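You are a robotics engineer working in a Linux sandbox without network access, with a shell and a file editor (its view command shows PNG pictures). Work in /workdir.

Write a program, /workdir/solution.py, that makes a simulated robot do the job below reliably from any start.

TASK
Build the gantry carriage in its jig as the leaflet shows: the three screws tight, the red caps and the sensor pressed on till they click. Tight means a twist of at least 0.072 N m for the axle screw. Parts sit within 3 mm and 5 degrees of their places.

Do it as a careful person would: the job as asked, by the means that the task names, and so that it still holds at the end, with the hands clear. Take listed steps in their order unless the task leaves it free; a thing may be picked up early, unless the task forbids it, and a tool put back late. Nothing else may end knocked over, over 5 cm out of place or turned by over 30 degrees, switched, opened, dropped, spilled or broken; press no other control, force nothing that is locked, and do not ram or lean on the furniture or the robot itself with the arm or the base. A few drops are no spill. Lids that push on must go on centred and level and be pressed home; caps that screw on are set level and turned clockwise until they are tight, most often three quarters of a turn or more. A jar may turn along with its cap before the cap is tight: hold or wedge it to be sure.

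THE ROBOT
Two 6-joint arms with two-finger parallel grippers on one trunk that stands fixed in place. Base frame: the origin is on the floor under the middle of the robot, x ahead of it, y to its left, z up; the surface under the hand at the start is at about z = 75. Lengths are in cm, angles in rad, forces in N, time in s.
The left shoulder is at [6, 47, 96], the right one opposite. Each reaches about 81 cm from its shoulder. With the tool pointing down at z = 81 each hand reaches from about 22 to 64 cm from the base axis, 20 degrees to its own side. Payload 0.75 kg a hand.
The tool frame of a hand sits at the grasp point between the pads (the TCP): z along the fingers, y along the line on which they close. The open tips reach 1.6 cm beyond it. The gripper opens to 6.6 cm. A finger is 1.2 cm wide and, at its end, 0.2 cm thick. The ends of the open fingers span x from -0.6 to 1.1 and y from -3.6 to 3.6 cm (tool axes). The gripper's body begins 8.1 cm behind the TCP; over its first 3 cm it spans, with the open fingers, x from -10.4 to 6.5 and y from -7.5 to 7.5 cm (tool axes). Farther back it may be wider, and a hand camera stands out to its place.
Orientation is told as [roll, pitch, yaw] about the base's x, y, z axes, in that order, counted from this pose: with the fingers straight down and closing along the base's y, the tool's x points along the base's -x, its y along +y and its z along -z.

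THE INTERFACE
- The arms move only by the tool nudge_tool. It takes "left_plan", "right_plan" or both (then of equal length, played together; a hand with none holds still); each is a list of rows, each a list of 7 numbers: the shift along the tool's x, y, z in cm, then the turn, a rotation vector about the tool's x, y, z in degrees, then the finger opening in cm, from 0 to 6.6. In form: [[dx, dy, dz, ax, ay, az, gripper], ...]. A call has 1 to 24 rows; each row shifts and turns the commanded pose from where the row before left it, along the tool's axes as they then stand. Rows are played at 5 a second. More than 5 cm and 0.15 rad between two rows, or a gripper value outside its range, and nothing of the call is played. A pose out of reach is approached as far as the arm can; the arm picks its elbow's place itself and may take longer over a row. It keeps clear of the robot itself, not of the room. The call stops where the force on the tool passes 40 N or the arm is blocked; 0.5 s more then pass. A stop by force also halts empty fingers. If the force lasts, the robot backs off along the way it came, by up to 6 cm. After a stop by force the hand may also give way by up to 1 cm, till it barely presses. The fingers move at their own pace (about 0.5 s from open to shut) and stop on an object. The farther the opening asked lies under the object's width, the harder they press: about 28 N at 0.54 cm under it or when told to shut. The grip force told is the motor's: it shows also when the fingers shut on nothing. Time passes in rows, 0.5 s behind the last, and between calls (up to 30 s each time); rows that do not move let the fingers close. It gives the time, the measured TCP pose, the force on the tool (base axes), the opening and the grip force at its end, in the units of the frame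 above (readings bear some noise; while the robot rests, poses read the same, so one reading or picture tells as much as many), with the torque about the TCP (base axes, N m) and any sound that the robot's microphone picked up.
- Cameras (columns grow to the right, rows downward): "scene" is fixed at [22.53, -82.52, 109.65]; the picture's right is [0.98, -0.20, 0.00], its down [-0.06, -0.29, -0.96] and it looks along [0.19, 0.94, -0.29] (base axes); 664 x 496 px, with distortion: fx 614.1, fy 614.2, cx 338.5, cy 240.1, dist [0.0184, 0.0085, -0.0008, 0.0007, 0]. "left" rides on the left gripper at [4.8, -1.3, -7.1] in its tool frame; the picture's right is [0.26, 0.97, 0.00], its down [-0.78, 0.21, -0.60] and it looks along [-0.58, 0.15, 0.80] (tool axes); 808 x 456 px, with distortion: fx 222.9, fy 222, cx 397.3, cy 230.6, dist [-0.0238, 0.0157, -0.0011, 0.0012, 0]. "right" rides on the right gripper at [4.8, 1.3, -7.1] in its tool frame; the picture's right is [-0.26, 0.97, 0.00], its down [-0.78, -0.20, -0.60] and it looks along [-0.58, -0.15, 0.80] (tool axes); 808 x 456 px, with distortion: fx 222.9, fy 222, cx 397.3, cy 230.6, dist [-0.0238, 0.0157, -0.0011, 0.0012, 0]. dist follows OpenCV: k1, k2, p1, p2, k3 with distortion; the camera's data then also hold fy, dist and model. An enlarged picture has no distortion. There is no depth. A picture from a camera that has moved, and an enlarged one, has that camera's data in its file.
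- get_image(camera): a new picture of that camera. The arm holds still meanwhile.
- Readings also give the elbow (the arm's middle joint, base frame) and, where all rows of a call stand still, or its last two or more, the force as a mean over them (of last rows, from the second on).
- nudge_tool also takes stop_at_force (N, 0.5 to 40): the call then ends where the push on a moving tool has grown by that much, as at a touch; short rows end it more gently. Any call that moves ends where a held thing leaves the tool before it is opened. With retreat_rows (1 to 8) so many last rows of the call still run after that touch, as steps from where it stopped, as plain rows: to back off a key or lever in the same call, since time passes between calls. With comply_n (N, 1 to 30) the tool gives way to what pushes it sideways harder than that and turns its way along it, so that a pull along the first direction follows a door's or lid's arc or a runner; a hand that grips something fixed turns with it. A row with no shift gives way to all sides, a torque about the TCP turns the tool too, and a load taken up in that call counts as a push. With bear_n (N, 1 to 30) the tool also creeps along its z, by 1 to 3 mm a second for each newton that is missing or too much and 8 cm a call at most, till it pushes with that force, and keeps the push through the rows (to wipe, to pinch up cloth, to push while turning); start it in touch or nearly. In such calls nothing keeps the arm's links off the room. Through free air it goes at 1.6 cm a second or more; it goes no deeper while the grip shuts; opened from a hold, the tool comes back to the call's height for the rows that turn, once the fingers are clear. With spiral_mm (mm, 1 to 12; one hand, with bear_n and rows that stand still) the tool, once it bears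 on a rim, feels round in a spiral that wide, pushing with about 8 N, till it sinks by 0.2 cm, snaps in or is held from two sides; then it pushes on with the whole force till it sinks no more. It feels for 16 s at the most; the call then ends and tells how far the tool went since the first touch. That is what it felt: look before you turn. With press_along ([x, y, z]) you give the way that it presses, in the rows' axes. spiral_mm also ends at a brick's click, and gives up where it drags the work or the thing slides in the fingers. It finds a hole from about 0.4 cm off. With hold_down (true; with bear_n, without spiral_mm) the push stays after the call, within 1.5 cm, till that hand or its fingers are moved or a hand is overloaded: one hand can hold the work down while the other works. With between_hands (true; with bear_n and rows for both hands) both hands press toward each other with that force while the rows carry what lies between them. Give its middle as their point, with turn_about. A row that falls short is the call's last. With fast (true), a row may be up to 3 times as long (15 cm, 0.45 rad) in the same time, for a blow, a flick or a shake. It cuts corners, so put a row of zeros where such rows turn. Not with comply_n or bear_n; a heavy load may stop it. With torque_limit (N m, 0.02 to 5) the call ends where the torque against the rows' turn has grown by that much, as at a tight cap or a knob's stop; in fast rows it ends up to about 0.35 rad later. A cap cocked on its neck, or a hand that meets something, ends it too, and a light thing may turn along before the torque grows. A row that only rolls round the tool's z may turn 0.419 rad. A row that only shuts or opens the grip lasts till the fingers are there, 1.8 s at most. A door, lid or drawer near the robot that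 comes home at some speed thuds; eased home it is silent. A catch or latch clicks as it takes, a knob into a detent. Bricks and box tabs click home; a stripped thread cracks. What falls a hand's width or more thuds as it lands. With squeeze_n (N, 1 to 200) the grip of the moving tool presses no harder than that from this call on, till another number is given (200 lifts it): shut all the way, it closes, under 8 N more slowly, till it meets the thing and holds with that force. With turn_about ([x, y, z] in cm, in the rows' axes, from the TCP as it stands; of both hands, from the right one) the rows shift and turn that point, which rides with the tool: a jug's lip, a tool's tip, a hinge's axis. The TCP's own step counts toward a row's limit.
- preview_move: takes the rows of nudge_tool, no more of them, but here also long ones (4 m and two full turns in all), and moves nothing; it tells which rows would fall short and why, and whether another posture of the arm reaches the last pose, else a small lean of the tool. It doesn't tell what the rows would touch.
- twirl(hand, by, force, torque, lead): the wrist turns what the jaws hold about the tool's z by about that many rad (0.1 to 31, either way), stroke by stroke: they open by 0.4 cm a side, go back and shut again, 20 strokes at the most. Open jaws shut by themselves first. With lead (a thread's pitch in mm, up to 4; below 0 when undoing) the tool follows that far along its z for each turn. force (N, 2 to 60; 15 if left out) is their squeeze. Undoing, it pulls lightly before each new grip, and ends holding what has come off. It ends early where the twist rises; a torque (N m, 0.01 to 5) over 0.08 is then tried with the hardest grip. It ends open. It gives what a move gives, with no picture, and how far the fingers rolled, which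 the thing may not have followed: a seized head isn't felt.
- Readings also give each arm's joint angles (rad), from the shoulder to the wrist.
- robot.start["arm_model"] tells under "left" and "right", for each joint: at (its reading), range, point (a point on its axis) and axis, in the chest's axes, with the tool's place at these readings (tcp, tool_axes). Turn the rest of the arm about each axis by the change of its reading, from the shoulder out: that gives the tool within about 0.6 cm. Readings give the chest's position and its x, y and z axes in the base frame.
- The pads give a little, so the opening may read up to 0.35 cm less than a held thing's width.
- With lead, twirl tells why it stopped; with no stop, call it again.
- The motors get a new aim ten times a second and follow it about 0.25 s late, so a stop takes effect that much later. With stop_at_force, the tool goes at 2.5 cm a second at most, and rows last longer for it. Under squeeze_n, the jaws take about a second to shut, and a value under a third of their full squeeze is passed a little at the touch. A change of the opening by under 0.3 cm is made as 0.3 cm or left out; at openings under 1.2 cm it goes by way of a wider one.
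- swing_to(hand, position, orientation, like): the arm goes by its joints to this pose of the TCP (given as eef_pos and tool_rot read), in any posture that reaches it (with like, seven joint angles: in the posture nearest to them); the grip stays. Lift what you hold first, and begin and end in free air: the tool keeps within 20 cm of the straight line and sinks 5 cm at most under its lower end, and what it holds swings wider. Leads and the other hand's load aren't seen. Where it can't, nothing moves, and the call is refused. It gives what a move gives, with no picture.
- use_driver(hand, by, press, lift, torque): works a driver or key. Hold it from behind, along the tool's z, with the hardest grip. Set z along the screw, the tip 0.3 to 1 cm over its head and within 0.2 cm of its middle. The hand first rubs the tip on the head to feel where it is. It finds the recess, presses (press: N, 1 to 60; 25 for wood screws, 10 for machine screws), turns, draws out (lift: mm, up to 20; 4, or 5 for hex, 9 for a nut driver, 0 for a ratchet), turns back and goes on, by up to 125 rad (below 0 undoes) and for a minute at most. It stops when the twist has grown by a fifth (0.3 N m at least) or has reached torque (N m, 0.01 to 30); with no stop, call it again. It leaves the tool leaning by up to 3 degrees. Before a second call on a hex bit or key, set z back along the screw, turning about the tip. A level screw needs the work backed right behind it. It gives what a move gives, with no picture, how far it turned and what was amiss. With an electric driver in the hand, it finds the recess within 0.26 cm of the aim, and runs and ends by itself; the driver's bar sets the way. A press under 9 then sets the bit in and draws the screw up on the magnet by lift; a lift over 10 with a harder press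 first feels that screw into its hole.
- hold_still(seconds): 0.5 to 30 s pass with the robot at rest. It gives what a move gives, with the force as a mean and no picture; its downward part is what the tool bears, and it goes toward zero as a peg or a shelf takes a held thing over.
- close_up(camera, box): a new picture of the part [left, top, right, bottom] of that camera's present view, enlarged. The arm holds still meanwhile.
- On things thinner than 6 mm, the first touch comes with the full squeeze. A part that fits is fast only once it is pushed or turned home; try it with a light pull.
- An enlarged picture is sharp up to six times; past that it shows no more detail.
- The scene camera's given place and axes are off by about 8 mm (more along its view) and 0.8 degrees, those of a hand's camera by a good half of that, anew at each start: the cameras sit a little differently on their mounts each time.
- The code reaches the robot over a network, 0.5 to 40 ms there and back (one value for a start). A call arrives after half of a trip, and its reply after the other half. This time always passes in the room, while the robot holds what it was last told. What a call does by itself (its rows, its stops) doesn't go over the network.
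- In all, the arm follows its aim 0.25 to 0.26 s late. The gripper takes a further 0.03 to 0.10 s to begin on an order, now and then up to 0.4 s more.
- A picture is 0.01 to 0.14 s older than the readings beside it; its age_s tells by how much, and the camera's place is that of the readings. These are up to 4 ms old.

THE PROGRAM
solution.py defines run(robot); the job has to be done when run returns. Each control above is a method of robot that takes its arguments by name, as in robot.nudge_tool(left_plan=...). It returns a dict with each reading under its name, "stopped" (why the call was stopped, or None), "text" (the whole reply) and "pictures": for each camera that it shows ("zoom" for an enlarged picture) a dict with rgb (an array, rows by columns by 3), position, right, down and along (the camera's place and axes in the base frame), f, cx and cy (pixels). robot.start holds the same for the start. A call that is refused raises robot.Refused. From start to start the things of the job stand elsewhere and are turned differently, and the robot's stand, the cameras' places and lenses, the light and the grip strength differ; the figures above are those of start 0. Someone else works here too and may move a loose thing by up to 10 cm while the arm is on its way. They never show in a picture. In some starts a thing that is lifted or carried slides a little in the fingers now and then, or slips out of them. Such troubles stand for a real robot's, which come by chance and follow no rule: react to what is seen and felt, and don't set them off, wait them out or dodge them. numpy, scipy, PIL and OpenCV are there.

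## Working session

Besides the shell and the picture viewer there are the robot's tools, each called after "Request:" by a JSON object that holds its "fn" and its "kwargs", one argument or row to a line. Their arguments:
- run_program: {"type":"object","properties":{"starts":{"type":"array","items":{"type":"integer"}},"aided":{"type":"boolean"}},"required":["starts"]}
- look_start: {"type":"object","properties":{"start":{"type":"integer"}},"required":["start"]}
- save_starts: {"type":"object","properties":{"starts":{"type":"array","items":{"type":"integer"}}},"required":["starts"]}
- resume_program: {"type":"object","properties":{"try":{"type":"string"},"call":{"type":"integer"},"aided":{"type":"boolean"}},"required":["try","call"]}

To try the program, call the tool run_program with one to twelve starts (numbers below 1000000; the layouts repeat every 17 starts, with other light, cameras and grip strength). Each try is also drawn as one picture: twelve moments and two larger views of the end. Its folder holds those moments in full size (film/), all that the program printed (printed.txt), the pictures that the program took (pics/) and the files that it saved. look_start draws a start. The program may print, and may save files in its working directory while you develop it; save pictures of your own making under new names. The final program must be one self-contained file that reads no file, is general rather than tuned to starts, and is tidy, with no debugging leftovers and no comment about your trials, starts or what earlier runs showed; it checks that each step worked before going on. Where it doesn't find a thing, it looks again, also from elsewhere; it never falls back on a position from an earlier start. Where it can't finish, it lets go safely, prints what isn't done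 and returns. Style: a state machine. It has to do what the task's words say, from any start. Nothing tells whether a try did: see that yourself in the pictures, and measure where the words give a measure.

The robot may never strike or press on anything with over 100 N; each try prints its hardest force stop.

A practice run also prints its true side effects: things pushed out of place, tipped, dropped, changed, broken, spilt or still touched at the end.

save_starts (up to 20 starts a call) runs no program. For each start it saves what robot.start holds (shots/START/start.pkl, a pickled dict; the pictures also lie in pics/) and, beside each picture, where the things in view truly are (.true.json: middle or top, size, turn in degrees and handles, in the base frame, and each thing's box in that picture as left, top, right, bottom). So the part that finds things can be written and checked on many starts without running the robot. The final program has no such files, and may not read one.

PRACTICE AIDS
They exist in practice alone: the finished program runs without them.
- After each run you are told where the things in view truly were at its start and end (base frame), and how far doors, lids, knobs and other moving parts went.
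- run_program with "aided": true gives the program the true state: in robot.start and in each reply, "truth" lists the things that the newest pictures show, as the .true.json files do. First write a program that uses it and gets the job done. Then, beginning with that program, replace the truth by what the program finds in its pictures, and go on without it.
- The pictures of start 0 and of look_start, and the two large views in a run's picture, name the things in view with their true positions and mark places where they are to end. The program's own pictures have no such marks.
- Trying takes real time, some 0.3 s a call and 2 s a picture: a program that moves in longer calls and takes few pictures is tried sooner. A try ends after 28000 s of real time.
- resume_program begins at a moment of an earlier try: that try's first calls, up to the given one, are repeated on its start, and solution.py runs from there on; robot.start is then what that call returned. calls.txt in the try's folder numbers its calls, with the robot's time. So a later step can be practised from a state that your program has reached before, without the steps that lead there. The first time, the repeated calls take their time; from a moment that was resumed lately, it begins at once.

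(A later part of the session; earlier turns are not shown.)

```bash
cd /workdir/dev/src; cat 10_geometry.py 20_shapes.py 25_kinds.py
```

```text
"""Builds the gantry carriage in its jig, step by step as the leaflet shows.

The hands first survey the bench and calibrate themselves on the jig. Every part then goes through
one state machine: find it, plan a grasp, pick it, fit it and inspect the result. Parts that lie
the wrong way up or out of the fitting hand's reach are set down once more on the way.
Lengths are in cm, angles in rad, forces in N. A pose is a 4 x 4 matrix.
"""
import itertools
from collections import Counter
from contextlib import suppress
from dataclasses import dataclass, field, replace
from enum import Enum, auto
from functools import cached_property, partial

import cv2
import numpy as np
from scipy import ndimage
from scipy.optimize import least_squares, minimize
from scipy.spatial import ConvexHull
from scipy.spatial.transform import Rotation

deg = np.radians
norm = np.linalg.norm
UP = np.array([0.0, 0.0, 1.0])
BENCH_TOP = 75.0
SCENE = lambda *a: None  # DEV


class Trouble(Exception):
    """A step did not work out; the state machine decides what to try next."""


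# ------------------------------------------------------------------------------------------ poses

def turn(axis, angle):
    """Pose that turns about coordinate axis 0, 1 or 2; an array of angles gives an array of poses."""
    angle = np.asarray(angle, float)
    pose = np.tile(np.eye(4), angle.shape + (1, 1))
    i, j = (axis + 1) % 3, (axis + 2) % 3
    pose[..., i, i] = pose[..., j, j] = np.cos(angle)
    pose[..., j, i] = np.sin(angle)
    pose[..., i, j] = -np.sin(angle)
    return pose


def shift(offset):
    offset = np.asarray(offset, float)
    pose = np.tile(np.eye(4), offset.shape[:-1] + (1, 1))
    pose[..., :3, 3] = offset
    return pose


def origin(pose):
    return pose[..., :3, 3]


def moved_to(pose, point):
    return shift(point - origin(pose)) @ pose


def lifted(pose, height):
    return shift(np.multiply.outer(height, UP)) @ pose


def invert(pose):
    return np.linalg.inv(pose)


def apply(pose, points):
    """Points carried by a pose; with an array of poses, a row of points for each."""
    points = np.asarray(points, float)
    carried = points @ np.swapaxes(pose[..., :3, :3], -1, -2)
    return carried + (origin(pose) if points.ndim == 1 else origin(pose)[..., None, :])


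def from_twist(twist):
    """Pose from a rotation vector followed by a shift."""
    pose = shift(twist[3:])
    pose[:3, :3] = Rotation.from_rotvec(twist[:3]).as_matrix()
    return pose


def to_twist(pose):
    return np.concatenate([Rotation.from_matrix(pose[..., :3, :3]).as_rotvec(), origin(pose)], -1)


def heading(vector):
    return np.arctan2(vector[..., 1], vector[..., 0])


def angle_between(a, b):
    return np.arctan2(norm(np.cross(a, b), axis=-1), (a * b).sum(-1))


def spread(angles, lengths):
    """Standard deviations of a twist: three angles in degrees and three lengths."""
    return np.r_[deg(np.broadcast_to(angles, 3)), np.broadcast_to(lengths, 3)]


def spiral(attempt):
    """Level offsets that spread out evenly from nothing, about a millimetre apart."""
    return 0.1 * np.sqrt(max(attempt, 0)) * np.array([np.cos(2.4 * attempt), np.sin(2.4 * attempt), 0])


def pointing(yaw, pitch=0.0, roll=0.0):
    """Tool attitude: fingers down, swung forward by pitch about the closing line, turned by yaw."""
    return turn(2, yaw) @ turn(0, roll) @ turn(1, np.pi - np.asarray(pitch))


# ------------------------------------------------------------------------------------- kinematics

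class Linkage:
    """The six joints of one arm. The side is +1 for the left arm and -1 for the right."""
    UPPER, CRANK, FORE, HAND = np.hypot(30.0, 6.0), np.arctan2(6.0, 30.0), 30.0, 19.97
    LOWEST, HIGHEST = np.array([[-1.2, -1.5, 0.45, -2.88, 0.17, -2.88], [1.6, 1.195, 2.75, 2.88, 2.08, 2.88]])
    EASY_RANGE = np.array([[-1.0, -1.4, 1.12, -0.8, 0.63, -2.73], [1.4, 1.06, 2.25, 0.8, 1.78, 2.73]])

    def __init__(self, side):
        self.sign = -side
        self.shoulder = np.array([6.0, 47.0 * side, 96.0])

    def frames(self, q):
        """The frame behind each joint, then that of the tool."""
        q = np.moveaxis(np.asarray(q), -1, 0)
        waist = shift(self.shoulder) @ turn(2, self.sign * q[0])
        upper = waist @ turn(1, q[1])
        fore = upper @ shift([6.0, 0.0, 30.0]) @ turn(1, q[2])
        wrist = fore @ shift(self.FORE * UP) @ turn(2, self.sign * q[3])
        bent = wrist @ turn(1, q[4])
        rolled = bent @ turn(2, self.sign * q[5])
        return waist, upper, fore, wrist, bent, rolled, rolled @ shift(self.HAND * UP)

    def pose(self, q):
        return self.frames(q)[-1]

    def steps(self, postures):
        """The twists from each posture's tool pose to the next, in the tool's axes."""
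        poses = self.pose(postures)
        return to_twist(invert(poses[:-1]) @ poses[1:])

    def jacobian(self, q, point):
        """How the joints turn the tool (rows 0 to 2) and move a point riding on it (rows 3 to 5)."""
        frames = self.frames(q)[:6]
        axes = np.array([f[:3, k] * (self.sign if k == 2 else 1) for f, k in zip(frames, (2, 1, 1, 2, 1, 2))])
        return np.vstack([axes.T, np.cross(axes, point - origin(np.array(frames))).T])

    def solve(self, pose):
        """Joint angles for a pose, or NaN where the arm is too short."""
        wrist = origin(pose) - self.HAND * pose[..., :3, 2] - self.shoulder
        cosine = ((wrist ** 2).sum(-1) - self.UPPER ** 2 - self.FORE ** 2) / (2 * self.UPPER * self.FORE)
        bend = np.arccos(np.where(abs(cosine) < 1, cosine, np.nan))
        lean = (np.arctan2(norm(wrist[..., :2], axis=-1), wrist[..., 2])
                - np.arctan2(self.FORE * np.sin(bend), self.UPPER + self.FORE * np.cos(bend)))
        rest = turn(1, -lean - bend) @ turn(2, -heading(wrist)) @ pose
        return np.stack([self.sign * heading(wrist), lean - self.CRANK, bend + self.CRANK,
                         self.sign * heading(rest[..., :3, 2]), np.arccos(np.clip(rest[..., 2, 2], -1, 1)),
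                         self.sign * np.arctan2(rest[..., 2, 1], -rest[..., 2, 0])], -1)

    def raised(self, q, height):
        """The posture with the tool so much higher, leaning outward where the arm would be too short."""
        pose = self.pose(q)
        outward = turn(2, heading(origin(pose) - self.shoulder))
        leans = outward @ turn(1, -deg(np.arange(40))) @ invert(outward)
        postures = self.solve(moved_to(leans @ pose, origin(pose) + height * UP))
        return postures[np.argmax(postures[:, 2] > min(q[2], self.LOWEST[2]) - 0.01)]

    def strain(self, q):
        """How awkward a posture is: small when easy, infinite when out of range."""
        with np.errstate(invalid='ignore'):
            inside = ((self.LOWEST < q) & (q < self.HIGHEST)).all(-1)
        tight = (q - np.clip(q, *self.EASY_RANGE)) ** 2 @ [25, 100, 10, 1.4, 11, 22]
        return np.where(inside, tight + 0.05 * q[..., 5] ** 2, np.inf)

    def load(self, q):
        """Rough torque of the arm's own weight about each joint, in N m."""
        elbow, wrist, tool = (origin(self.frames(q)[k]) for k in (2, 3, 6))
        torque = np.zeros(6)
        for point, weight, joints in (((self.shoulder + elbow) / 2, 8, 2), ((elbow + wrist) / 2, 8, 3),
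                                      (0.6 * wrist + 0.4 * tool, 9, 6)):
            torque[:joints] -= weight * self.jacobian(q, point)[5, :joints] / 100
        return torque


# ----------------------------------------------------------------------------------------- shapes

# Colour step from the outside to the inside of an edge; 'any' takes a step of whatever colour.
EDGE_COLOURS = dict(purple=(0, -0.9, 0.9), warm=(0.7, 0, -0.7), red=(0.8, -0.8, 0), blue=(0, -0.8, 0.8),
                    light=(0.35, 0.35, 0.35), dark=(-0.35, -0.35, -0.35), any=(0, 0, 0))


def circle(radius, z, centre=(0, 0), corners=32):
    a = np.arange(corners) * 2 * np.pi / corners
    return np.c_[centre[0] + radius * np.cos(a), centre[1] + radius * np.sin(a), np.full(corners, z)]


def oblong(length, width, z, radius=0.0, centre=(0, 0)):
    arc = np.linspace(0, np.pi / 2, 5 if radius else 1)
    corners = [np.c_[sx * (length / 2 - radius) + radius * np.cos(arc + k * np.pi / 2),
                     sy * (width / 2 - radius) + radius * np.sin(arc + k * np.pi / 2)]
               for k, (sx, sy) in enumerate(((1, 1), (-1, 1), (-1, -1), (1, -1)))]
    return np.c_[np.vstack(corners) + centre, np.full(4 * len(arc), z)]


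def lathe(profile, centre=(0, 0), corners=32):
    return np.vstack([circle(radius, z, centre, corners) for radius, z in profile])


def slab(length, width, bottom, top, radius=0.0, bevel=0.0, centre=(0, 0)):
    levels = ((bevel, bottom), (0, bottom + bevel), (0, top - bevel), (bevel, top))
    return np.unique(np.vstack([oblong(length - 2 * inset, width - 2 * inset, z, max(radius - inset, 0), centre)
                                for inset, z in levels]), axis=0)


def rounded_bar(width, bottom, top, radius):
    return np.vstack([oblong(*2 * [width - 2 * radius * (1 - np.cos(a))], z, max(radius * np.cos(a), 1e-3))
                      for a in np.linspace(0, np.pi / 2, 4)
                      for z in (bottom + radius * (1 - np.sin(a)), top - radius * (1 - np.sin(a)))])


class Shape:
    """Convex solids and flat outlines on them, each with the colour step that shows at its edges.

    A bore is a prism along z, given by its corners, that can be seen through. The solids of a plain shape do not
    stand out against each other. Blur tells how far an edge may show beside its place.
    """

    def __init__(self, solids, outlines=(), bore=None, plain=False, blur=0.01):
        self.bore, self.plain, self.blur = bore, plain, blur
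        self.solids = [points for points, _ in solids]
        self.points = np.vstack(self.solids)
        self.planes, edges = [], []
        for points, colour in solids:
            hull = ConvexHull(points)
            self.planes.append(np.unique(hull.equations.round(5), axis=0))
            normals = hull.equations[:, :3]
            for face, k in itertools.product(range(len(normals) if colour else 0), range(3)):
                other = hull.neighbors[face, k]
                if other > face and normals[face] @ normals[other] < 0.99999:
                    ends = points[np.delete(hull.simplices[face], k)]
                    edges.append([*ends, normals[face], normals[other], normals[face] + normals[other],
                                  EDGE_COLOURS[colour]])
        for points, colour in outlines:
            following = np.roll(points, -1, 0)
            normal = np.cross(points, following).sum(0)
            normal /= norm(normal)
            edges += [[a, b, normal, np.zeros(3), np.cross(b - a, normal), EDGE_COLOURS[colour]]
                      for a, b in zip(points, following)]
        edges = np.array(edges, float).reshape(-1, 6, 3).transpose(1, 0, 2)
        self.start, self.end, self.face, self.other_face, self.outward, self.colour = edges

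    @cached_property
    def surface(self):
        """Points on the solids, so close together that no post slips between them."""
        corners = np.vstack([solid[ConvexHull(solid).simplices] for solid in self.solids])
        points = np.linspace(corners, np.roll(corners, 1, 1), 20).reshape(-1, 3)
        points = points[points[:, 2].argsort()]
        return points[np.unique((points / (0.8, 0.8, 2.0)).round(), axis=0, return_index=True)[1]]

    def hides(self, eye, points, margin=-0.015):
        """Which of the points lie behind one of the solids, grown by the margin."""
        hidden = np.zeros(len(points), bool)
        for planes in self.planes:
            slope = (points - eye) @ planes[:, :3].T
            crossing = (margin - planes[:, :3] @ eye - planes[:, 3]) / np.where(abs(slope) < 1e-9, 1e-9, slope)
            enter, leave = np.where(slope < 0, crossing, 0).max(1), np.where(slope >= 0, crossing, 9).min(1)
            hidden |= (enter < leave) & (enter < 1 - 0.12 / norm(points - eye, axis=1))
        if self.bore is not None:
            mouth = points + (eye - points) * ((self.bore[0, 2] - points[:, 2]) / (eye[2] - points[:, 2]))[:, None]
            sides = ConvexHull(self.bore[:, :2]).equations
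            hidden &= (np.stack([mouth, points])[..., :2] @ sides[:, :2].T + sides[:, 2]).max((0, 2)) > 0.002
        return hidden

    def visible_edges(self, eye, gap):
        """Edge points an angle apart as seen from the eye, with their direction, outward side and colour."""
        sight = eye - (self.start + self.end) / 2
        distance = norm(sight, axis=1)
        grazing = 0.12 * distance * ~self.other_face.any(1)
        shown = np.flatnonzero(((self.face * sight).sum(1) > grazing) != ((self.other_face * sight).sum(1) > 0))
        along = self.end - self.start
        lengths = (norm(np.cross(along, sight), axis=1) / distance ** 2)[shown]
        marks = np.arange(gap / 2, lengths.sum(), gap)
        k = np.searchsorted(np.cumsum(lengths), marks)
        edge = shown[k]
        points = self.end[edge] - ((np.cumsum(lengths)[k] - marks) / lengths[k])[:, None] * along[edge]
        keep = ~self.hides(eye, points)
        if self.plain:
            keep &= ~(self.other_face[edge].any(1) & self.hides(eye, 2 * (points + 0.1 * self.outward[edge]) - eye))
        return points[keep], along[edge][keep], self.outward[edge][keep], self.colour[edge][keep]


def tube(shape, bore, corners=32, outlines=()):
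    """A hollow part as it shows against any background, with both rims of its bore, which tell its tilt."""
    rims = [circle(bore, z, corners=corners) for z in (0.08, shape.points[:, 2].max() - 0.08)]
    return Shape([(solid, 'any') for solid in shape.solids], [(rim, 'any') for rim in rims] + list(outlines), rims[1])


# The jig's frame lies on the bench under its middle, with x towards the pair of posts.
POSTS = ((3.6, 4.2), (3.6, -4.2), (-3.6, 0.0))
BASE_TOP, POST_TOP = 1.35, 4.5
PINS, STUD = ((-2.0, 3.8), (-2.0, -3.8)), (3.8, 0.0)
PLATE_TOP, PIN_FOOT, PIN_TOP, STUD_TOP = 0.6, 0.8, 3.1, 1.3

JIG = Shape([(slab(14.4, 16.4, 0, 0.57, 0.6, 0.04), 'dark'), (slab(11, 13, 0.57, BASE_TOP, 0.75, 0.05), None)]
            + [(slab(*size, 0.57, 1.2, 0, 0.1, (sx * x, sy * y)), 'warm')
               for size, x, y in (((0.8, 2.0), 5.93, 4.7), ((2.0, 0.8), 3.7, 6.93)) for sx in (1, -1) for sy in (1, -1)]
            + [(lathe([(0.5, BASE_TOP), (0.5, POST_TOP - 0.1), (0.4, POST_TOP)], post), 'any') for post in POSTS],
            [(oblong(11, 13, BASE_TOP, 0.75), 'purple'), (oblong(1.1, 4.4, BASE_TOP + 0.01, 0, (0.6, 0)), 'light')])
JIG_BASE, JIG_TOP = (Shape([(solid, None) for solid in solids]) for solids in (JIG.solids[:1], JIG.solids[1:]))

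ROUND_SPACER_SHAPE = Shape([(lathe([(0.74, 0), (0.8, 0.06), (0.8, 0.94), (0.74, 1)]), None)],
                           [(circle(0.8, 0.945), 'light'), (circle(0.52, 0.92), 'dark')])
HEX_SPACER_SHAPE = Shape([(lathe([(0.92, 0), (0.98, 0.05), (0.98, 0.95), (0.92, 1)], corners=6), None)],
                         [(circle(0.98, 0.955, corners=6), 'warm'), (circle(0.52, 0.92, corners=6), 'dark')])
BEARING = [(circle(1.15, 1.1), 'dark'), (circle(0.73, 1.1), 'light')]
WHEEL_SHAPE = Shape([(lathe([(1.61, 0), (1.95, 0.3), (1.95, 0.8), (1.61, 1.1)]), 'light')], BEARING)
PLATE_SHAPE = Shape([(slab(10.4, 12.4, 0, PLATE_TOP, 0.7, 0.04), None),
               (slab(2.4, 3.6, 0.5, 2.6, 0.25, 0.1, (0.2, 0)), 'dark'), (slab(0.7, 1.3, 0.55, STUD_TOP, 0, 0.08, STUD), 'warm')]
              + [(lathe(profile, pin), 'any') for pin in PINS for profile in (
                  [(0.4, PIN_FOOT), (0.4, PIN_TOP - 0.12), (0.28, PIN_TOP)], [(0.6, PLATE_TOP), (0.6, PIN_FOOT)])],
              [(oblong(10.3, 12.3, PLATE_TOP, 0.65), 'light')] + [(circle(0.35, PLATE_TOP, post), 'any') for post in POSTS])
SCREW_LENGTH, SCREW_TRAVEL = 1.6, 0.5
SHANK, HEAD = [(0.18, 0), (0.25, 0.1), (0.25, 1.2)], [(0.455, 1.2), (0.455, 1.41), (0.435, 1.53), (0.365, 1.6)]
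SCREW_SHAPE = Shape([(lathe(profile, corners=16), 'any') for profile in (SHANK, HEAD)],
                    [(circle(radius, 1.6, corners=16), 'any') for radius in (0.275, 0.365)])
SCREW_RINGS = lathe(SHANK + HEAD + [(0.275, 1.601), (0.01, 1.601)], corners=16).reshape(-1, 16, 3)
SCREW_FACETS = np.stack([SCREW_RINGS[:-1], np.roll(SCREW_RINGS[:-1], -1, 1), np.roll(SCREW_RINGS[1:], -1, 1),
                         SCREW_RINGS[1:]], 2).reshape(-1, 4, 3)
IDLER_SHAPE = Shape([(lathe([(1.2, 0), (1.2, 0.1), (1.05, 0.2)]), 'blue'), (lathe([(1.05, 0.2), (1.05, 1.2)]), None),
               (lathe([(1.05, 1.2), (1.2, 1.3), (1.2, 1.4)]), 'blue')], [(circle(0.5, 1.4), 'dark')])
CAP_SHAPE = Shape([(lathe([(0.67, 0), (0.7, 0.03), (0.7, 0.98), (0.58, 1.1)]), 'red')])
SENSOR_SHAPE = Shape([(slab(1.56, 2.76, 0, 0.98, 0, 0.05), 'dark')]
                     + [(slab(1.56, 0.87, 0.93, 2.16, 0, 0.05, (0, y)), 'dark') for y in (0.945, -0.945)],
                     [(circle(0.14, 2.17, (0, y), 12), 'red') for y in (0.945, -0.945)], plain=True, blur=0.06)

# The electric driver's frame lies at its tip. The red end of its bar points along -x.
DRIVER_SHAPE = Shape([(lathe([(0.07, 0), (0.29, 0.72), (0.29, 2.35)]), 'any'), (lathe([(0.33, 2.31), (0.33, 8.62)]), 'any'),
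                      (lathe([(0.79, 8.55), (1.43, 9.28), (1.43, 11.17)]), 'dark'),
                      (slab(3.06, 0.78, 9.68, 10.6, 0, 0.04, (-1.53, 0)), 'red'), (rounded_bar(4.17, 11.07, 21.85, 0.6), 'warm')])

# The stand with its two drivers and the screw bar are fitted beside the jig.
STAND_TOP, STAND_PLACE, DRIVER_PLACE = 7.0, shift([12.0, -25.0, 0]), shift([0.1, 4.3, 0.9])
STAND_BLOCK = Shape([(slab(6.9, 19, 0, STAND_TOP), None)])
STAND_SHAPE = Shape([(solid, None) for solid in (
    STAND_BLOCK.points, slab(3.7, 3.9, 12, 22.4, centre=(-0.3, 4.25)), slab(6.6, 0.9, 12, 13, centre=(-0.3, 4.25)),
    lathe([(1.3, 10), (1.3, 12)], (-0.1, 4.2), 12), lathe([(1.4, 10), (1.4, 19.3)], (0, -4), 12))])
BAR_SHAPE = Shape([(slab(3.2, 12.5, 0, 1.7), None), (slab(2, 15.6, 0, 0.3), None)])
JIG_FITTINGS = ((STAND_SHAPE, STAND_PLACE), (BAR_SHAPE, shift([3.0, -20.5, 0])))

TIP = np.array([0.38, 0.0, 1.65])  # middle between the ends of the fingers, in the tool frame
TIP_HALF_WIDTH = 0.49


def finger_section(depth, opening):
    """Corners of one finger's cross-section, so far behind its end."""
    taper = min(depth, 7.5)
    xs = (TIP[0] - TIP_HALF_WIDTH - 0.36 * taper, TIP[0] + TIP_HALF_WIDTH + 0.2 * taper)
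    ys = (opening / 2 + 0.097 * taper, opening / 2 + min(0.16 + 0.447 * depth, 3.0))
    return np.array([(x, y, TIP[2] - depth) for x in xs for y in ys])


def fingers(opening, length=9.5):
    finger = np.vstack([finger_section(min(depth, length), opening) for depth in (0, 6.4, 9.5)])
    return Shape([(finger, 'dark'), (finger * [1, -1, 1], 'dark')])


# ------------------------------------------------------------------------------------------ parts

@dataclass
class Grasp:
    """A pose of the tool in a part's frame, the part's width there and what speaks against it.

    A rough grasp does not hold the part in a known way, and serves only to carry it elsewhere.
    """
    pose: np.ndarray
    width: float
    cost: float
    rough: bool = False

    def holds(self, opening):
        return (0.3 if self.rough else self.width - 0.45) < opening < self.width + 0.2


def pinches(centre, width, reach, pitches, yaws=(0,), offsets=(0,)):
    """Grasps whose fingertips go so far beyond a point of the part, from several directions (degrees)."""
    return [Grasp(shift(centre) @ pointing(deg(yaw), deg(pitch)) @ shift([offset, 0, reach] - TIP), width, abs(offset))
            for yaw, pitch, offset in itertools.product(yaws, pitches, offsets)]


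@dataclass(eq=False)
class Kind:
    """A sort of part. Its frame lies in the middle of its underside, as it sits in the carriage."""
    name: str
    shape: Shape
    colour: str
    folds: int  # how often it looks the same in a turn about its axis
    grasps: list
    tips: tuple = (0,)  # the ways it is found lying, in degrees about its y axis
    rests: tuple = (0,)  # the ways it may be set down; from nearly upright it rights itself
    close_shape: Shape = None  # what shows of it from close by, off the mat
    clicks: bool = False
    least_score: float = 0.62  # how well a picture must match for it to count as found

    def __post_init__(self):
        self.close_shape = self.close_shape or self.shape
        self.symmetries = turn(2, np.arange(self.folds) * 2 * np.pi / self.folds)
        self.middle = self.shape.points[:, 2].max() / 2 * UP
        self.radius = norm(self.shape.points - self.middle, axis=1).max()

    def lying(self, place, yaw, tip):
        """Its pose with the middle over a place on the bench."""
        pose = turn(1, deg(tip)) @ shift(-self.middle)
        return shift(place - apply(pose, self.shape.points)[:, 2].min() * UP) @ turn(2, yaw) @ pose

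    def settled(self, pose, level):
        """How it comes to lie on the bench from about this pose."""
        tip = min(self.tips, key=lambda tip: abs(deg(tip) - angle_between(pose[:3, 2], UP)))
        yaw = heading(pose[:3, 2]) if tip else heading(pose[:3, 1]) - np.pi / 2
        return self.lying(np.r_[apply(pose, self.middle)[:2], level], yaw, tip)

    def guesses(self, place, yaw):
        """The ways it may lie at a place, of which the first has this yaw."""
        turns = {SCREW: 12, SENSOR: 20}.get(self) or {ROUND: 1, 6: 3}.get(self.folds, 8)
        yaws = yaw + np.arange(turns) * 2 * np.pi / turns / (6 if self.folds == 6 else 1)
        return [self.lying(place, yaw, tip) for yaw in yaws for tip in self.tips]


ROUND = 24
LEANS = range(-45, 46, 5)
ROUND_SPACER = Kind('round spacer', ROUND_SPACER_SHAPE, 'grey', ROUND, pinches((0, 0, 0.62), 1.6, 0.27, LEANS),
                    close_shape=tube(ROUND_SPACER_SHAPE, 0.52))
HEX_SPACER = Kind('hexagon spacer', HEX_SPACER_SHAPE, 'yellow', 6, pinches((0, 0, 0.62), 1.7, 0.27, LEANS),
                  close_shape=tube(HEX_SPACER_SHAPE, 0.52, 6))
WHEEL = Kind('guide wheel', WHEEL_SHAPE, 'grey', ROUND, pinches((0, 0, 0.6), 3.9, 0.32, LEANS),
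             close_shape=tube(WHEEL_SHAPE, 0.52, outlines=BEARING))
PLATE = Kind('tool plate', PLATE_SHAPE, 'grey', 1, pinches((0.2, 0, 1.65), 3.6, 0.6, LEANS, (0, 180))
             + pinches((0.2, 0, 1.65), 2.4, 0.6, LEANS, (90, 270)))
SCREW = Kind('axle screw', SCREW_SHAPE, 'grey', ROUND,
             pinches((0, 0, 1.34), 0.9, 0.22, range(-110, 111, 5), offsets=(-0.16, 0, 0.16)), (78, 115), (78,))
IDLER = Kind('belt idler', IDLER_SHAPE, 'blue', ROUND, pinches((0, 0, 0.9), 2.4, 0.4, LEANS),
             close_shape=tube(IDLER_SHAPE, 0.42))
CAP = Kind('idler cap', CAP_SHAPE, 'red', ROUND, pinches((0, 0, 0.7), 1.4, 0.3, LEANS), clicks=True)
SENSOR = Kind('home sensor', SENSOR_SHAPE, 'black', 2, pinches((0, 0, 1.2), 2.8, 0.35, range(-120, 121, 10))
              + [Grasp(shift([0, y, 1.1]) @ turn(1, deg(side)) @ grasp.pose, 2.2, 0.5) for y in (-0.85, 0.85)
                 for side in (-90, 90) for grasp in pinches((0, 0, 0), 2.2, 0.3, LEANS, (90, 270))], (90, 0), (90, 0, 20),
              clicks=True, least_score=0.45)
# The driver is held from the side with the camera on top, which lets the right hand reach every screw and see the tip.
DRIVER_GRIP, DRIVER_WEIGHT = 16.3, 3.0
DRIVER = Kind('electric driver', DRIVER_SHAPE, 'orange', 1,
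              [Grasp(shift([0.6, 0, DRIVER_GRIP]) @ pointing(0, np.pi / 2) @ turn(2, np.pi) @ shift(-TIP), 4.2, 0.0)])
KINDS = (ROUND_SPACER, HEX_SPACER, WHEEL, PLATE, SCREW, IDLER, CAP, SENSOR)


@dataclass(eq=False)
class Part:
    kind: Kind
    pose: np.ndarray
    fitted: bool = False
    credit: float = 1.0  # how sure it is that there is such a part
    failed_grasps: list = field(default_factory=list)  # tool poses

    @property
    def middle(self):
        return apply(self.pose, self.kind.middle)
```

```bash
cd /workdir/dev/src; cat 30_pictures.py
```

```text
# --------------------------------------------------------------------------------------- pictures

@dataclass
class Match:
    """Where a shape was found in a picture, the share of its edges that showed, and the fit's covariance."""
    pose: np.ndarray
    score: float
    covariance: np.ndarray = None


def bulk(mask, radius):
    """The parts of a mask that a disc of this radius sweeps inside it, and a little more."""
    core = cv2.distanceTransform(mask.astype(np.uint8), cv2.DIST_L2, 5) > radius
    return cv2.distanceTransform((~core).astype(np.uint8), cv2.DIST_L2, 5) < 1.1 * radius + 1


class Picture:
    """A picture of a hand's camera, placed in the room by that hand's present calibration."""

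    def __init__(self, hand, data):
        self.hand, self.joints, self.opening = hand, hand.joints, hand.opening
        self.data = data  # DEV
        self.rgb = cv2.GaussianBlur(data['rgb'].astype(np.float32), (0, 0), 0.8)
        self.size = np.array(self.rgb.shape[1::-1])
        self.focal = np.array([data['f'], data.get('fy', data['f'])], float)
        self.centre = np.array([data['cx'], data['cy']], float)
        self.distortion = np.array(data.get('dist', np.zeros(5)), float)
        self.calibration = None

    @property
    def tool(self):
        if self.calibration is not self.hand.calibration:
            self.calibration = self.hand.calibration
            self.tool_pose = self.hand.true_pose(self.joints)
        return self.tool_pose

    @property
    def camera(self):
        return self.tool @ self.hand.mount()

    def pixels(self, points):
        local = apply(invert(self.camera), points)
        x, y = np.moveaxis(local[..., :2] / np.maximum(local[..., 2:], 0.01), -1, 0)
        k1, k2, p1, p2, _ = self.distortion
        r2 = np.minimum(x * x + y * y, 6)
        gain = 1 + k1 * r2 + k2 * r2 * r2
        return np.stack([x * gain + 2 * p1 * x * y + p2 * (r2 + 2 * x * x),
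                         y * gain + 2 * p2 * x * y + p1 * (r2 + 2 * y * y)], -1) * self.focal + self.centre

    def on_level(self, pixels, z):
        """Where the rays of these pixels meet the level z."""
        lens = np.array([[self.focal[0], 0, self.centre[0]], [0, self.focal[1], self.centre[1]], [0, 0, 1]])
        flat = cv2.undistortPoints(np.asarray(pixels, float).reshape(-1, 1, 2), lens, self.distortion)[:, 0]
        rays = np.c_[flat, np.ones(len(flat))] @ self.camera[:3, :3].T
        eye = origin(self.camera)
        return eye + rays * ((z - eye[2]) / np.minimum(rays[:, 2], -1e-3))[:, None]

    def contains(self, pixels, border=4):
        return ((pixels >= border) & (pixels < self.size - border)).all(-1)

    def sample(self, image, pixels):
        return cv2.remap(image, pixels.astype(np.float32), None, cv2.INTER_LINEAR, borderMode=cv2.BORDER_REPLICATE)

    def screens(self, margin=0.15):
        """The hand's own fingers, as things that hide edges."""
        return [(fingers(self.opening), self.tool, margin)]

    def silhouette(self, things, grow=0):
        """The mask of these shapes, each given with its pose."""
        mask = np.zeros(self.rgb.shape[:2], np.uint8)
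        for shape, pose, *_ in things:
            for solid in shape.solids:
                corners, ahead = self.pixels(apply(pose, solid)), apply(invert(self.camera) @ pose, solid)[:, 2].min() > 0.5
                if ahead or self.contains(corners, -200).any():
                    cv2.fillConvexPoly(mask, cv2.convexHull(np.clip(corners, -2e4, 2e4).round().astype(np.int32)), 1)
        return cv2.dilate(mask, np.ones((2 * grow + 1,) * 2, np.uint8)) > 0

    @cached_property
    def own_fingers(self):
        return self.silhouette(self.screens(), 6).astype(np.uint8)

    @cached_property
    def tint(self):
        """Red and blue against green, as logarithms."""
        logs = np.log(self.rgb + 6)
        return logs[..., [0, 2]] - logs[..., [1]]

    @cached_property
    def strangeness(self):
        """How far each pixel is from showing the green mat: above 1 it shows something else."""
        green = (self.tint[..., 0] < -0.25) & (abs(self.tint[..., 1] + 0.25) < 0.25)
        if green.sum() < 500:
            return np.full(green.shape, 2, np.float32)
        return np.maximum(norm(self.tint - np.median(self.tint[green], 0), axis=2) / 0.2,
                          0.3 * np.median(self.rgb[green, 1]) / (self.rgb[..., 1] + 1))

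    def slide_onto(self, shape, pose, play, glossy=False, ground=False):
        """Slides a shape over the bench, by so many cm at most, to cover best what is not mat.

        Of a glossy shape only the top counts, for its sides mirror the mat. The mask of further ground counts as mat.
        Returns the slide, and the shares of the shape and of its surroundings that then show as mat.
        """
        eye, solids = origin(self.camera), [apply(pose, solid) for solid in shape.solids]
        green = -0.75 - 5 * self.tint[..., 0] if glossy else np.maximum(1.5 - self.strangeness, ground)
        for points in solids if glossy else ():
            points[:, 2] = points[:, 2].max()
        level, cell = solids[0][:, 2].mean(), min(0.05 + 0.01 * np.ptp(shape.points), 0.2)
        shadows = [(eye + (points - eye) * (level - eye[2]) / np.minimum(points[:, 2:] - eye[2], 0.3 * (level - eye[2])))[:, :2]
                   for points in solids]
        corner, reach = np.vstack(shadows).min(0) - 6 * cell, int(play / cell)
        inside = np.zeros((np.ptp(np.vstack(shadows), axis=0) / cell + 13).astype(int), np.float32)
        for shadow in shadows:
            cv2.fillConvexPoly(inside, cv2.convexHull((16 * (shadow - corner)[:, ::-1] / cell).astype(np.int32)), 1, 8, 4)
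        around = cv2.dilate(inside, cv2.getStructuringElement(cv2.MORPH_ELLIPSE, (11, 11))) - inside
        grid = corner + cell * (np.moveaxis(np.indices(np.add(inside.shape, 2 * reach)), 0, -1) - reach)
        pixels = self.pixels(np.insert(grid, 2, level, axis=2))
        shown = (self.contains(pixels, 1) & ~self.sample(self.own_fingers, pixels).astype(bool)).astype(np.float32)
        mat = shown * np.clip(self.sample(green, pixels), 0, 1)
        slides = cell * (np.moveaxis(np.indices((2 * reach + 1,) * 2), 0, -1) - reach)
        votes = cv2.matchTemplate(shown / 2 - mat, inside / inside.sum() - around / around.sum(), cv2.TM_CCORR)
        best = np.unravel_index((votes - 0.02 * norm(slides, axis=2)).argmax(), votes.shape)
        shares = (cv2.matchTemplate(mat, region, cv2.TM_CCORR)[best] / region.sum() for region in (inside, around))
        return np.r_[slides[best], 0], *shares

    def blobs(self, level, known, by_borders):
        """The things on the mat outside the known mask, each with its outline on the bench and its colour's name.

        By borders, large regions are left out, so that small things which touch them show by themselves.
        """
        mask = cv2.morphologyEx((self.strangeness > 1).astype(np.uint8), cv2.MORPH_CLOSE, np.ones((3, 3))) & ~known
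        if by_borders:
            mask &= ~(self.own_fingers | bulk(mask, 2.4 * self.focal[0] / (origin(self.camera)[2] - level)))
        _, labels, boxes, _ = cv2.connectedComponentsWithStats(mask)
        for label, (left, top, width, height, area) in enumerate(boxes[1:], 1):
            if area >= 6 and self.contains(np.array([[left, top], [left + width, top + height]]), 2).all():
                rows, columns = np.nonzero(labels[top:top + height, left:left + width] == label)
                outline = cv2.convexHull(np.c_[columns + left, rows + top].astype(np.int32))[:, 0]
                yield self.on_level(outline, level), self.colour_name((rows + top, columns + left))

    def colour_name(self, region):
        """The colour of what is not mat in a region of the picture."""
        colours = self.rgb[region][self.strangeness[region] > 1]
        if not len(colours):
            return None
        red, green, blue = colours.mean(0)
        tests = dict(red=red > 1.4 * green, blue=blue > 1.6 * red and blue > 1.15 * green, yellow=red > 1.3 * blue,
                     black=np.percentile(colours, 75) < 0.45 * np.median(self.rgb[self.strangeness < 1, 1]), grey=True)
        return next(name for name, passed in tests.items() if passed)

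    def edge_points(self, shape, pose, screens):
        """Visible edge points of a shape, with their pixels, outward normals in the picture and colours."""
        eye = origin(self.camera)
        points, along, outward, colours = shape.visible_edges(apply(invert(pose), eye), 4 / self.focal[0])
        pixels = self.pixels(apply(pose, points))
        keep = self.contains(pixels)
        for screen, where, margin in screens:
            keep[keep] = ~screen.hides(apply(invert(where), eye), apply(invert(where) @ pose, points[keep]), margin)
        along, outward = (self.pixels(apply(pose, points + 1e-3 * d)) - pixels for d in (along, outward))
        normals = along[:, ::-1] * [1, -1] / (norm(along, axis=1)[:, None] + 1e-12)
        normals *= np.sign((normals * outward).sum(1))[:, None]
        return points[keep], pixels[keep], normals[keep], colours[keep]

    def edge_strength(self, pixels, normals, colours, reach):
        """The fitting colour step along each normal, from -reach to +reach pixels."""
        offsets = np.arange(-reach - 1, reach + 2)
        profile = self.sample(self.rgb, pixels[:, None] + offsets[:, None] * normals[:, None])
        step = (profile[:, :-2] - profile[:, 2:]) / 2
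        return np.where(colours.any(1)[:, None], (step * colours[:, None]).sum(2), norm(step, axis=2) / 2)

    def nearest_edges(self, pixels, normals, colours, reach):
        """The pixel of the best edge along each normal, and how far it can be trusted."""
        strength = self.edge_strength(pixels, normals, colours, reach)
        offsets = np.arange(1 - reach, reach)
        before, at, after = strength[:, :-2], strength[:, 1:-1], strength[:, 2:]
        peaks = np.maximum(at, 0) * ((at >= before) & (at > after))
        best = np.arange(len(pixels)), (np.sqrt(peaks) * np.exp(-0.8 * (offsets / reach) ** 2)).argmax(1)
        fine = 0.5 * (before - after)[best] / np.minimum((before - 2 * at + after)[best], -1e-6)
        offset = offsets[best[1]] + np.clip(fine, -0.5, 0.5)
        return pixels + offset[:, None] * normals, np.clip((peaks[best] - 2) / 6, 0, 1)

    def best_slide(self, pixels, normals, colours, slide):
        """The shift of all edge points together, up to so many pixels, that meets most edges."""
        reach = int(1.5 * slide) + 1
        strength = np.sqrt(np.maximum(self.edge_strength(pixels, normals, colours, reach), 0))
        strength = cv2.blur(strength.astype(np.float32), (5, 1))
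        steps = np.arange(-slide, slide + 1, max(1, slide // 15))
        shifts = np.stack(np.meshgrid(steps, steps), -1).reshape(-1, 2)
        votes = strength[np.arange(len(pixels)), (shifts @ normals.T).round().astype(int) + reach].mean(1)
        return shifts[votes.argmax()], votes.max()

    def match(self, shape, guess, sigma, screens=(), pivot=None, reach=12, slide=0):
        """Fits a shape to the edges. Sigma tells how far the guess may be off, in the pivot's frame."""
        pivot = guess if pivot is None else pivot
        inside, prior = invert(pivot) @ guess, np.diag(sigma ** -2.0)
        twist, pose = np.zeros(6), guess

        def step(points, normals, misses, weights):
            local = apply(from_twist(twist) @ inside, points)
            moves = [np.cross(axis, local - twist[3:]) for axis in np.eye(3)] + [0 * local + axis for axis in np.eye(3)]
            pixels = self.pixels(apply(pivot, local + 1e-4 * np.array([0 * local] + moves)))
            slopes = 1e4 * ((pixels[1:] - pixels[0]) * normals).sum(2)
            covariance = invert((slopes * weights) @ slopes.T + prior)
            return covariance @ (slopes @ (weights * misses) - prior @ twist), covariance

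        blur = shape.blur * self.focal[0] / norm(origin(guess) - origin(self.camera))
        for span in [0] * bool(slide) + [max(round(reach * k), 3, int(2 + blur)) for k in (1, 1, 0.67, 0.5, 0.33, 0, 0)]:
            points, pixels, normals, colours = self.edge_points(shape, pose, screens)
            if len(points) < 10:
                return Match(guess, 0.0)
            if span:
                targets, trust = self.nearest_edges(pixels, normals, colours, span)
            else:
                targets, trust = pixels + self.best_slide(pixels, normals, colours, slide)[0], 1
            for width in (1.2 * span, 0.8 * span, 0.55 * span) if span else (None,):
                misses = ((targets - self.pixels(apply(pose, points))) * normals).sum(1)
                weights = 0.15 if width is None else np.maximum(1 - (misses / width) ** 2, 0) ** 2 * (3 / width) ** 2
                change, covariance = step(points, normals, misses, trust * weights * min(1, 60 / len(points)))
                twist = twist + change
                pose = pivot @ from_twist(twist) @ inside
        return Match(pose, float(((abs(misses) < 1 + blur) & (trust > 0.2)).mean()), covariance)

    def best_match(self, shape, guesses, sigma, **options):
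        return max((self.match(shape, guess, sigma, **options) for guess in guesses), key=lambda match: match.score)

    def match_screw(self, guesses, screens, jig):
        """Fits a screw on the mat or the jig's dark base. It mirrors them, save where it throws the view upward."""
        middle = self.pixels(apply(guesses[0], SCREW.middle))
        scale = 25 * norm(origin(guesses[0]) - origin(self.camera)) / self.focal[0]  # window pixels per pixel
        window = middle + (np.stack(np.meshgrid(np.arange(100), np.arange(100)), -1) - 50) / scale
        hidden = self.silhouette([*screens, (JIG_TOP, jig)], 3)
        base = self.silhouette([(JIG_BASE, jig)]) & ~hidden
        shine = np.clip(self.strangeness - 0.5, 0, 1)
        if base.any():
            near = ndimage.distance_transform_edt(~base) < 15 / scale
            shine[near] *= np.clip(2.5 * (self.rgb[near, 0] / (np.median(self.rgb[base, 0]) + 1) - 1.25), 0, 1)
        shown = 1 - self.sample((hidden | bulk(shine > 0.5, 17 / scale)).astype(np.float32), window)
        seen = cv2.GaussianBlur(self.sample(shine, window), (0, 0), 1.2) * shown
        normals = np.cross(SCREW_FACETS[:, 2] - SCREW_FACETS[:, 0], SCREW_FACETS[:, 3] - SCREW_FACETS[:, 1])
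        normals /= norm(normals, axis=1)[:, None]
        recess = SCREW_FACETS[:, :, 2].min(1) > 1.6

        def draw(pose):
            view = SCREW.middle - apply(invert(pose), origin(self.camera))
            facing = normals @ view / norm(view)
            rising = (view / norm(view) - 2 * facing[:, None] * normals) @ pose[2, :3]
            shade = np.where(recess, 1, np.clip(0.5 + 2 * rising, 0, 1))
            corners = (16 * (100 + 2 * scale * (self.pixels(apply(pose, SCREW_FACETS)) - middle))).astype(np.int32)
            drawn = np.zeros((200, 200), np.float32)
            for k in np.flatnonzero(facing < 0)[::1 if view[2] < 0 else -1]:
                cv2.fillConvexPoly(drawn, corners[k], float(shade[k]), cv2.LINE_8, 4)
            return cv2.GaussianBlur(drawn, (0, 0), 2.4)[::2, ::2]

        def slid(guess):
            drawn = draw(guess)[22:78, 22:78].copy()
            votes = 2 * cv2.matchTemplate(seen, drawn, cv2.TM_CCORR) - cv2.matchTemplate(shown, drawn ** 2, cv2.TM_CCORR)
            before, after = self.on_level([middle, middle + (np.array(cv2.minMaxLoc(votes)[3]) - 22) / scale], origin(guess)[2])
            return min(guess, shift(after - before) @ guess, key=difference)

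        def difference(pose):
            drawn = draw(pose)
            ends = apply(invert(jig) @ pose, np.outer((0, SCREW_LENGTH), UP))[:, :2]
            tip_on_base, head_on_base = (abs(ends) < JIG_BASE.points.max(0)[:2]).all(1)
            unlikely = head_on_base or tip_on_base != (pose[2, 2] < 0)  # only the base can raise its tip
            wrong = (drawn * shown - seen) ** 2 + 0.4 * (drawn * (1 - shown)) ** 2
            return wrong.sum() / ((drawn ** 2).sum() + (seen ** 2).sum() + 1e-6) + 0.12 * unlikely

        def moved(guess, move):
            pivot = shift(apply(guess, SCREW.middle))
            return pivot @ shift([move[0], move[1], 0]) @ turn(2, move[2]) @ invert(pivot) @ guess

        matches = []
        for guess in sorted(map(slid, guesses), key=difference)[:3]:
            fit = minimize(lambda move: difference(moved(guess, move)), np.zeros(3), method='Nelder-Mead',
                           options=dict(initial_simplex=0.2 * np.eye(4, 3), xatol=0.005, fatol=0.001))
            matches.append(Match(moved(guess, fit.x), 1 - 1.5 * fit.fun))
        return max(matches, key=lambda match: match.score)
```

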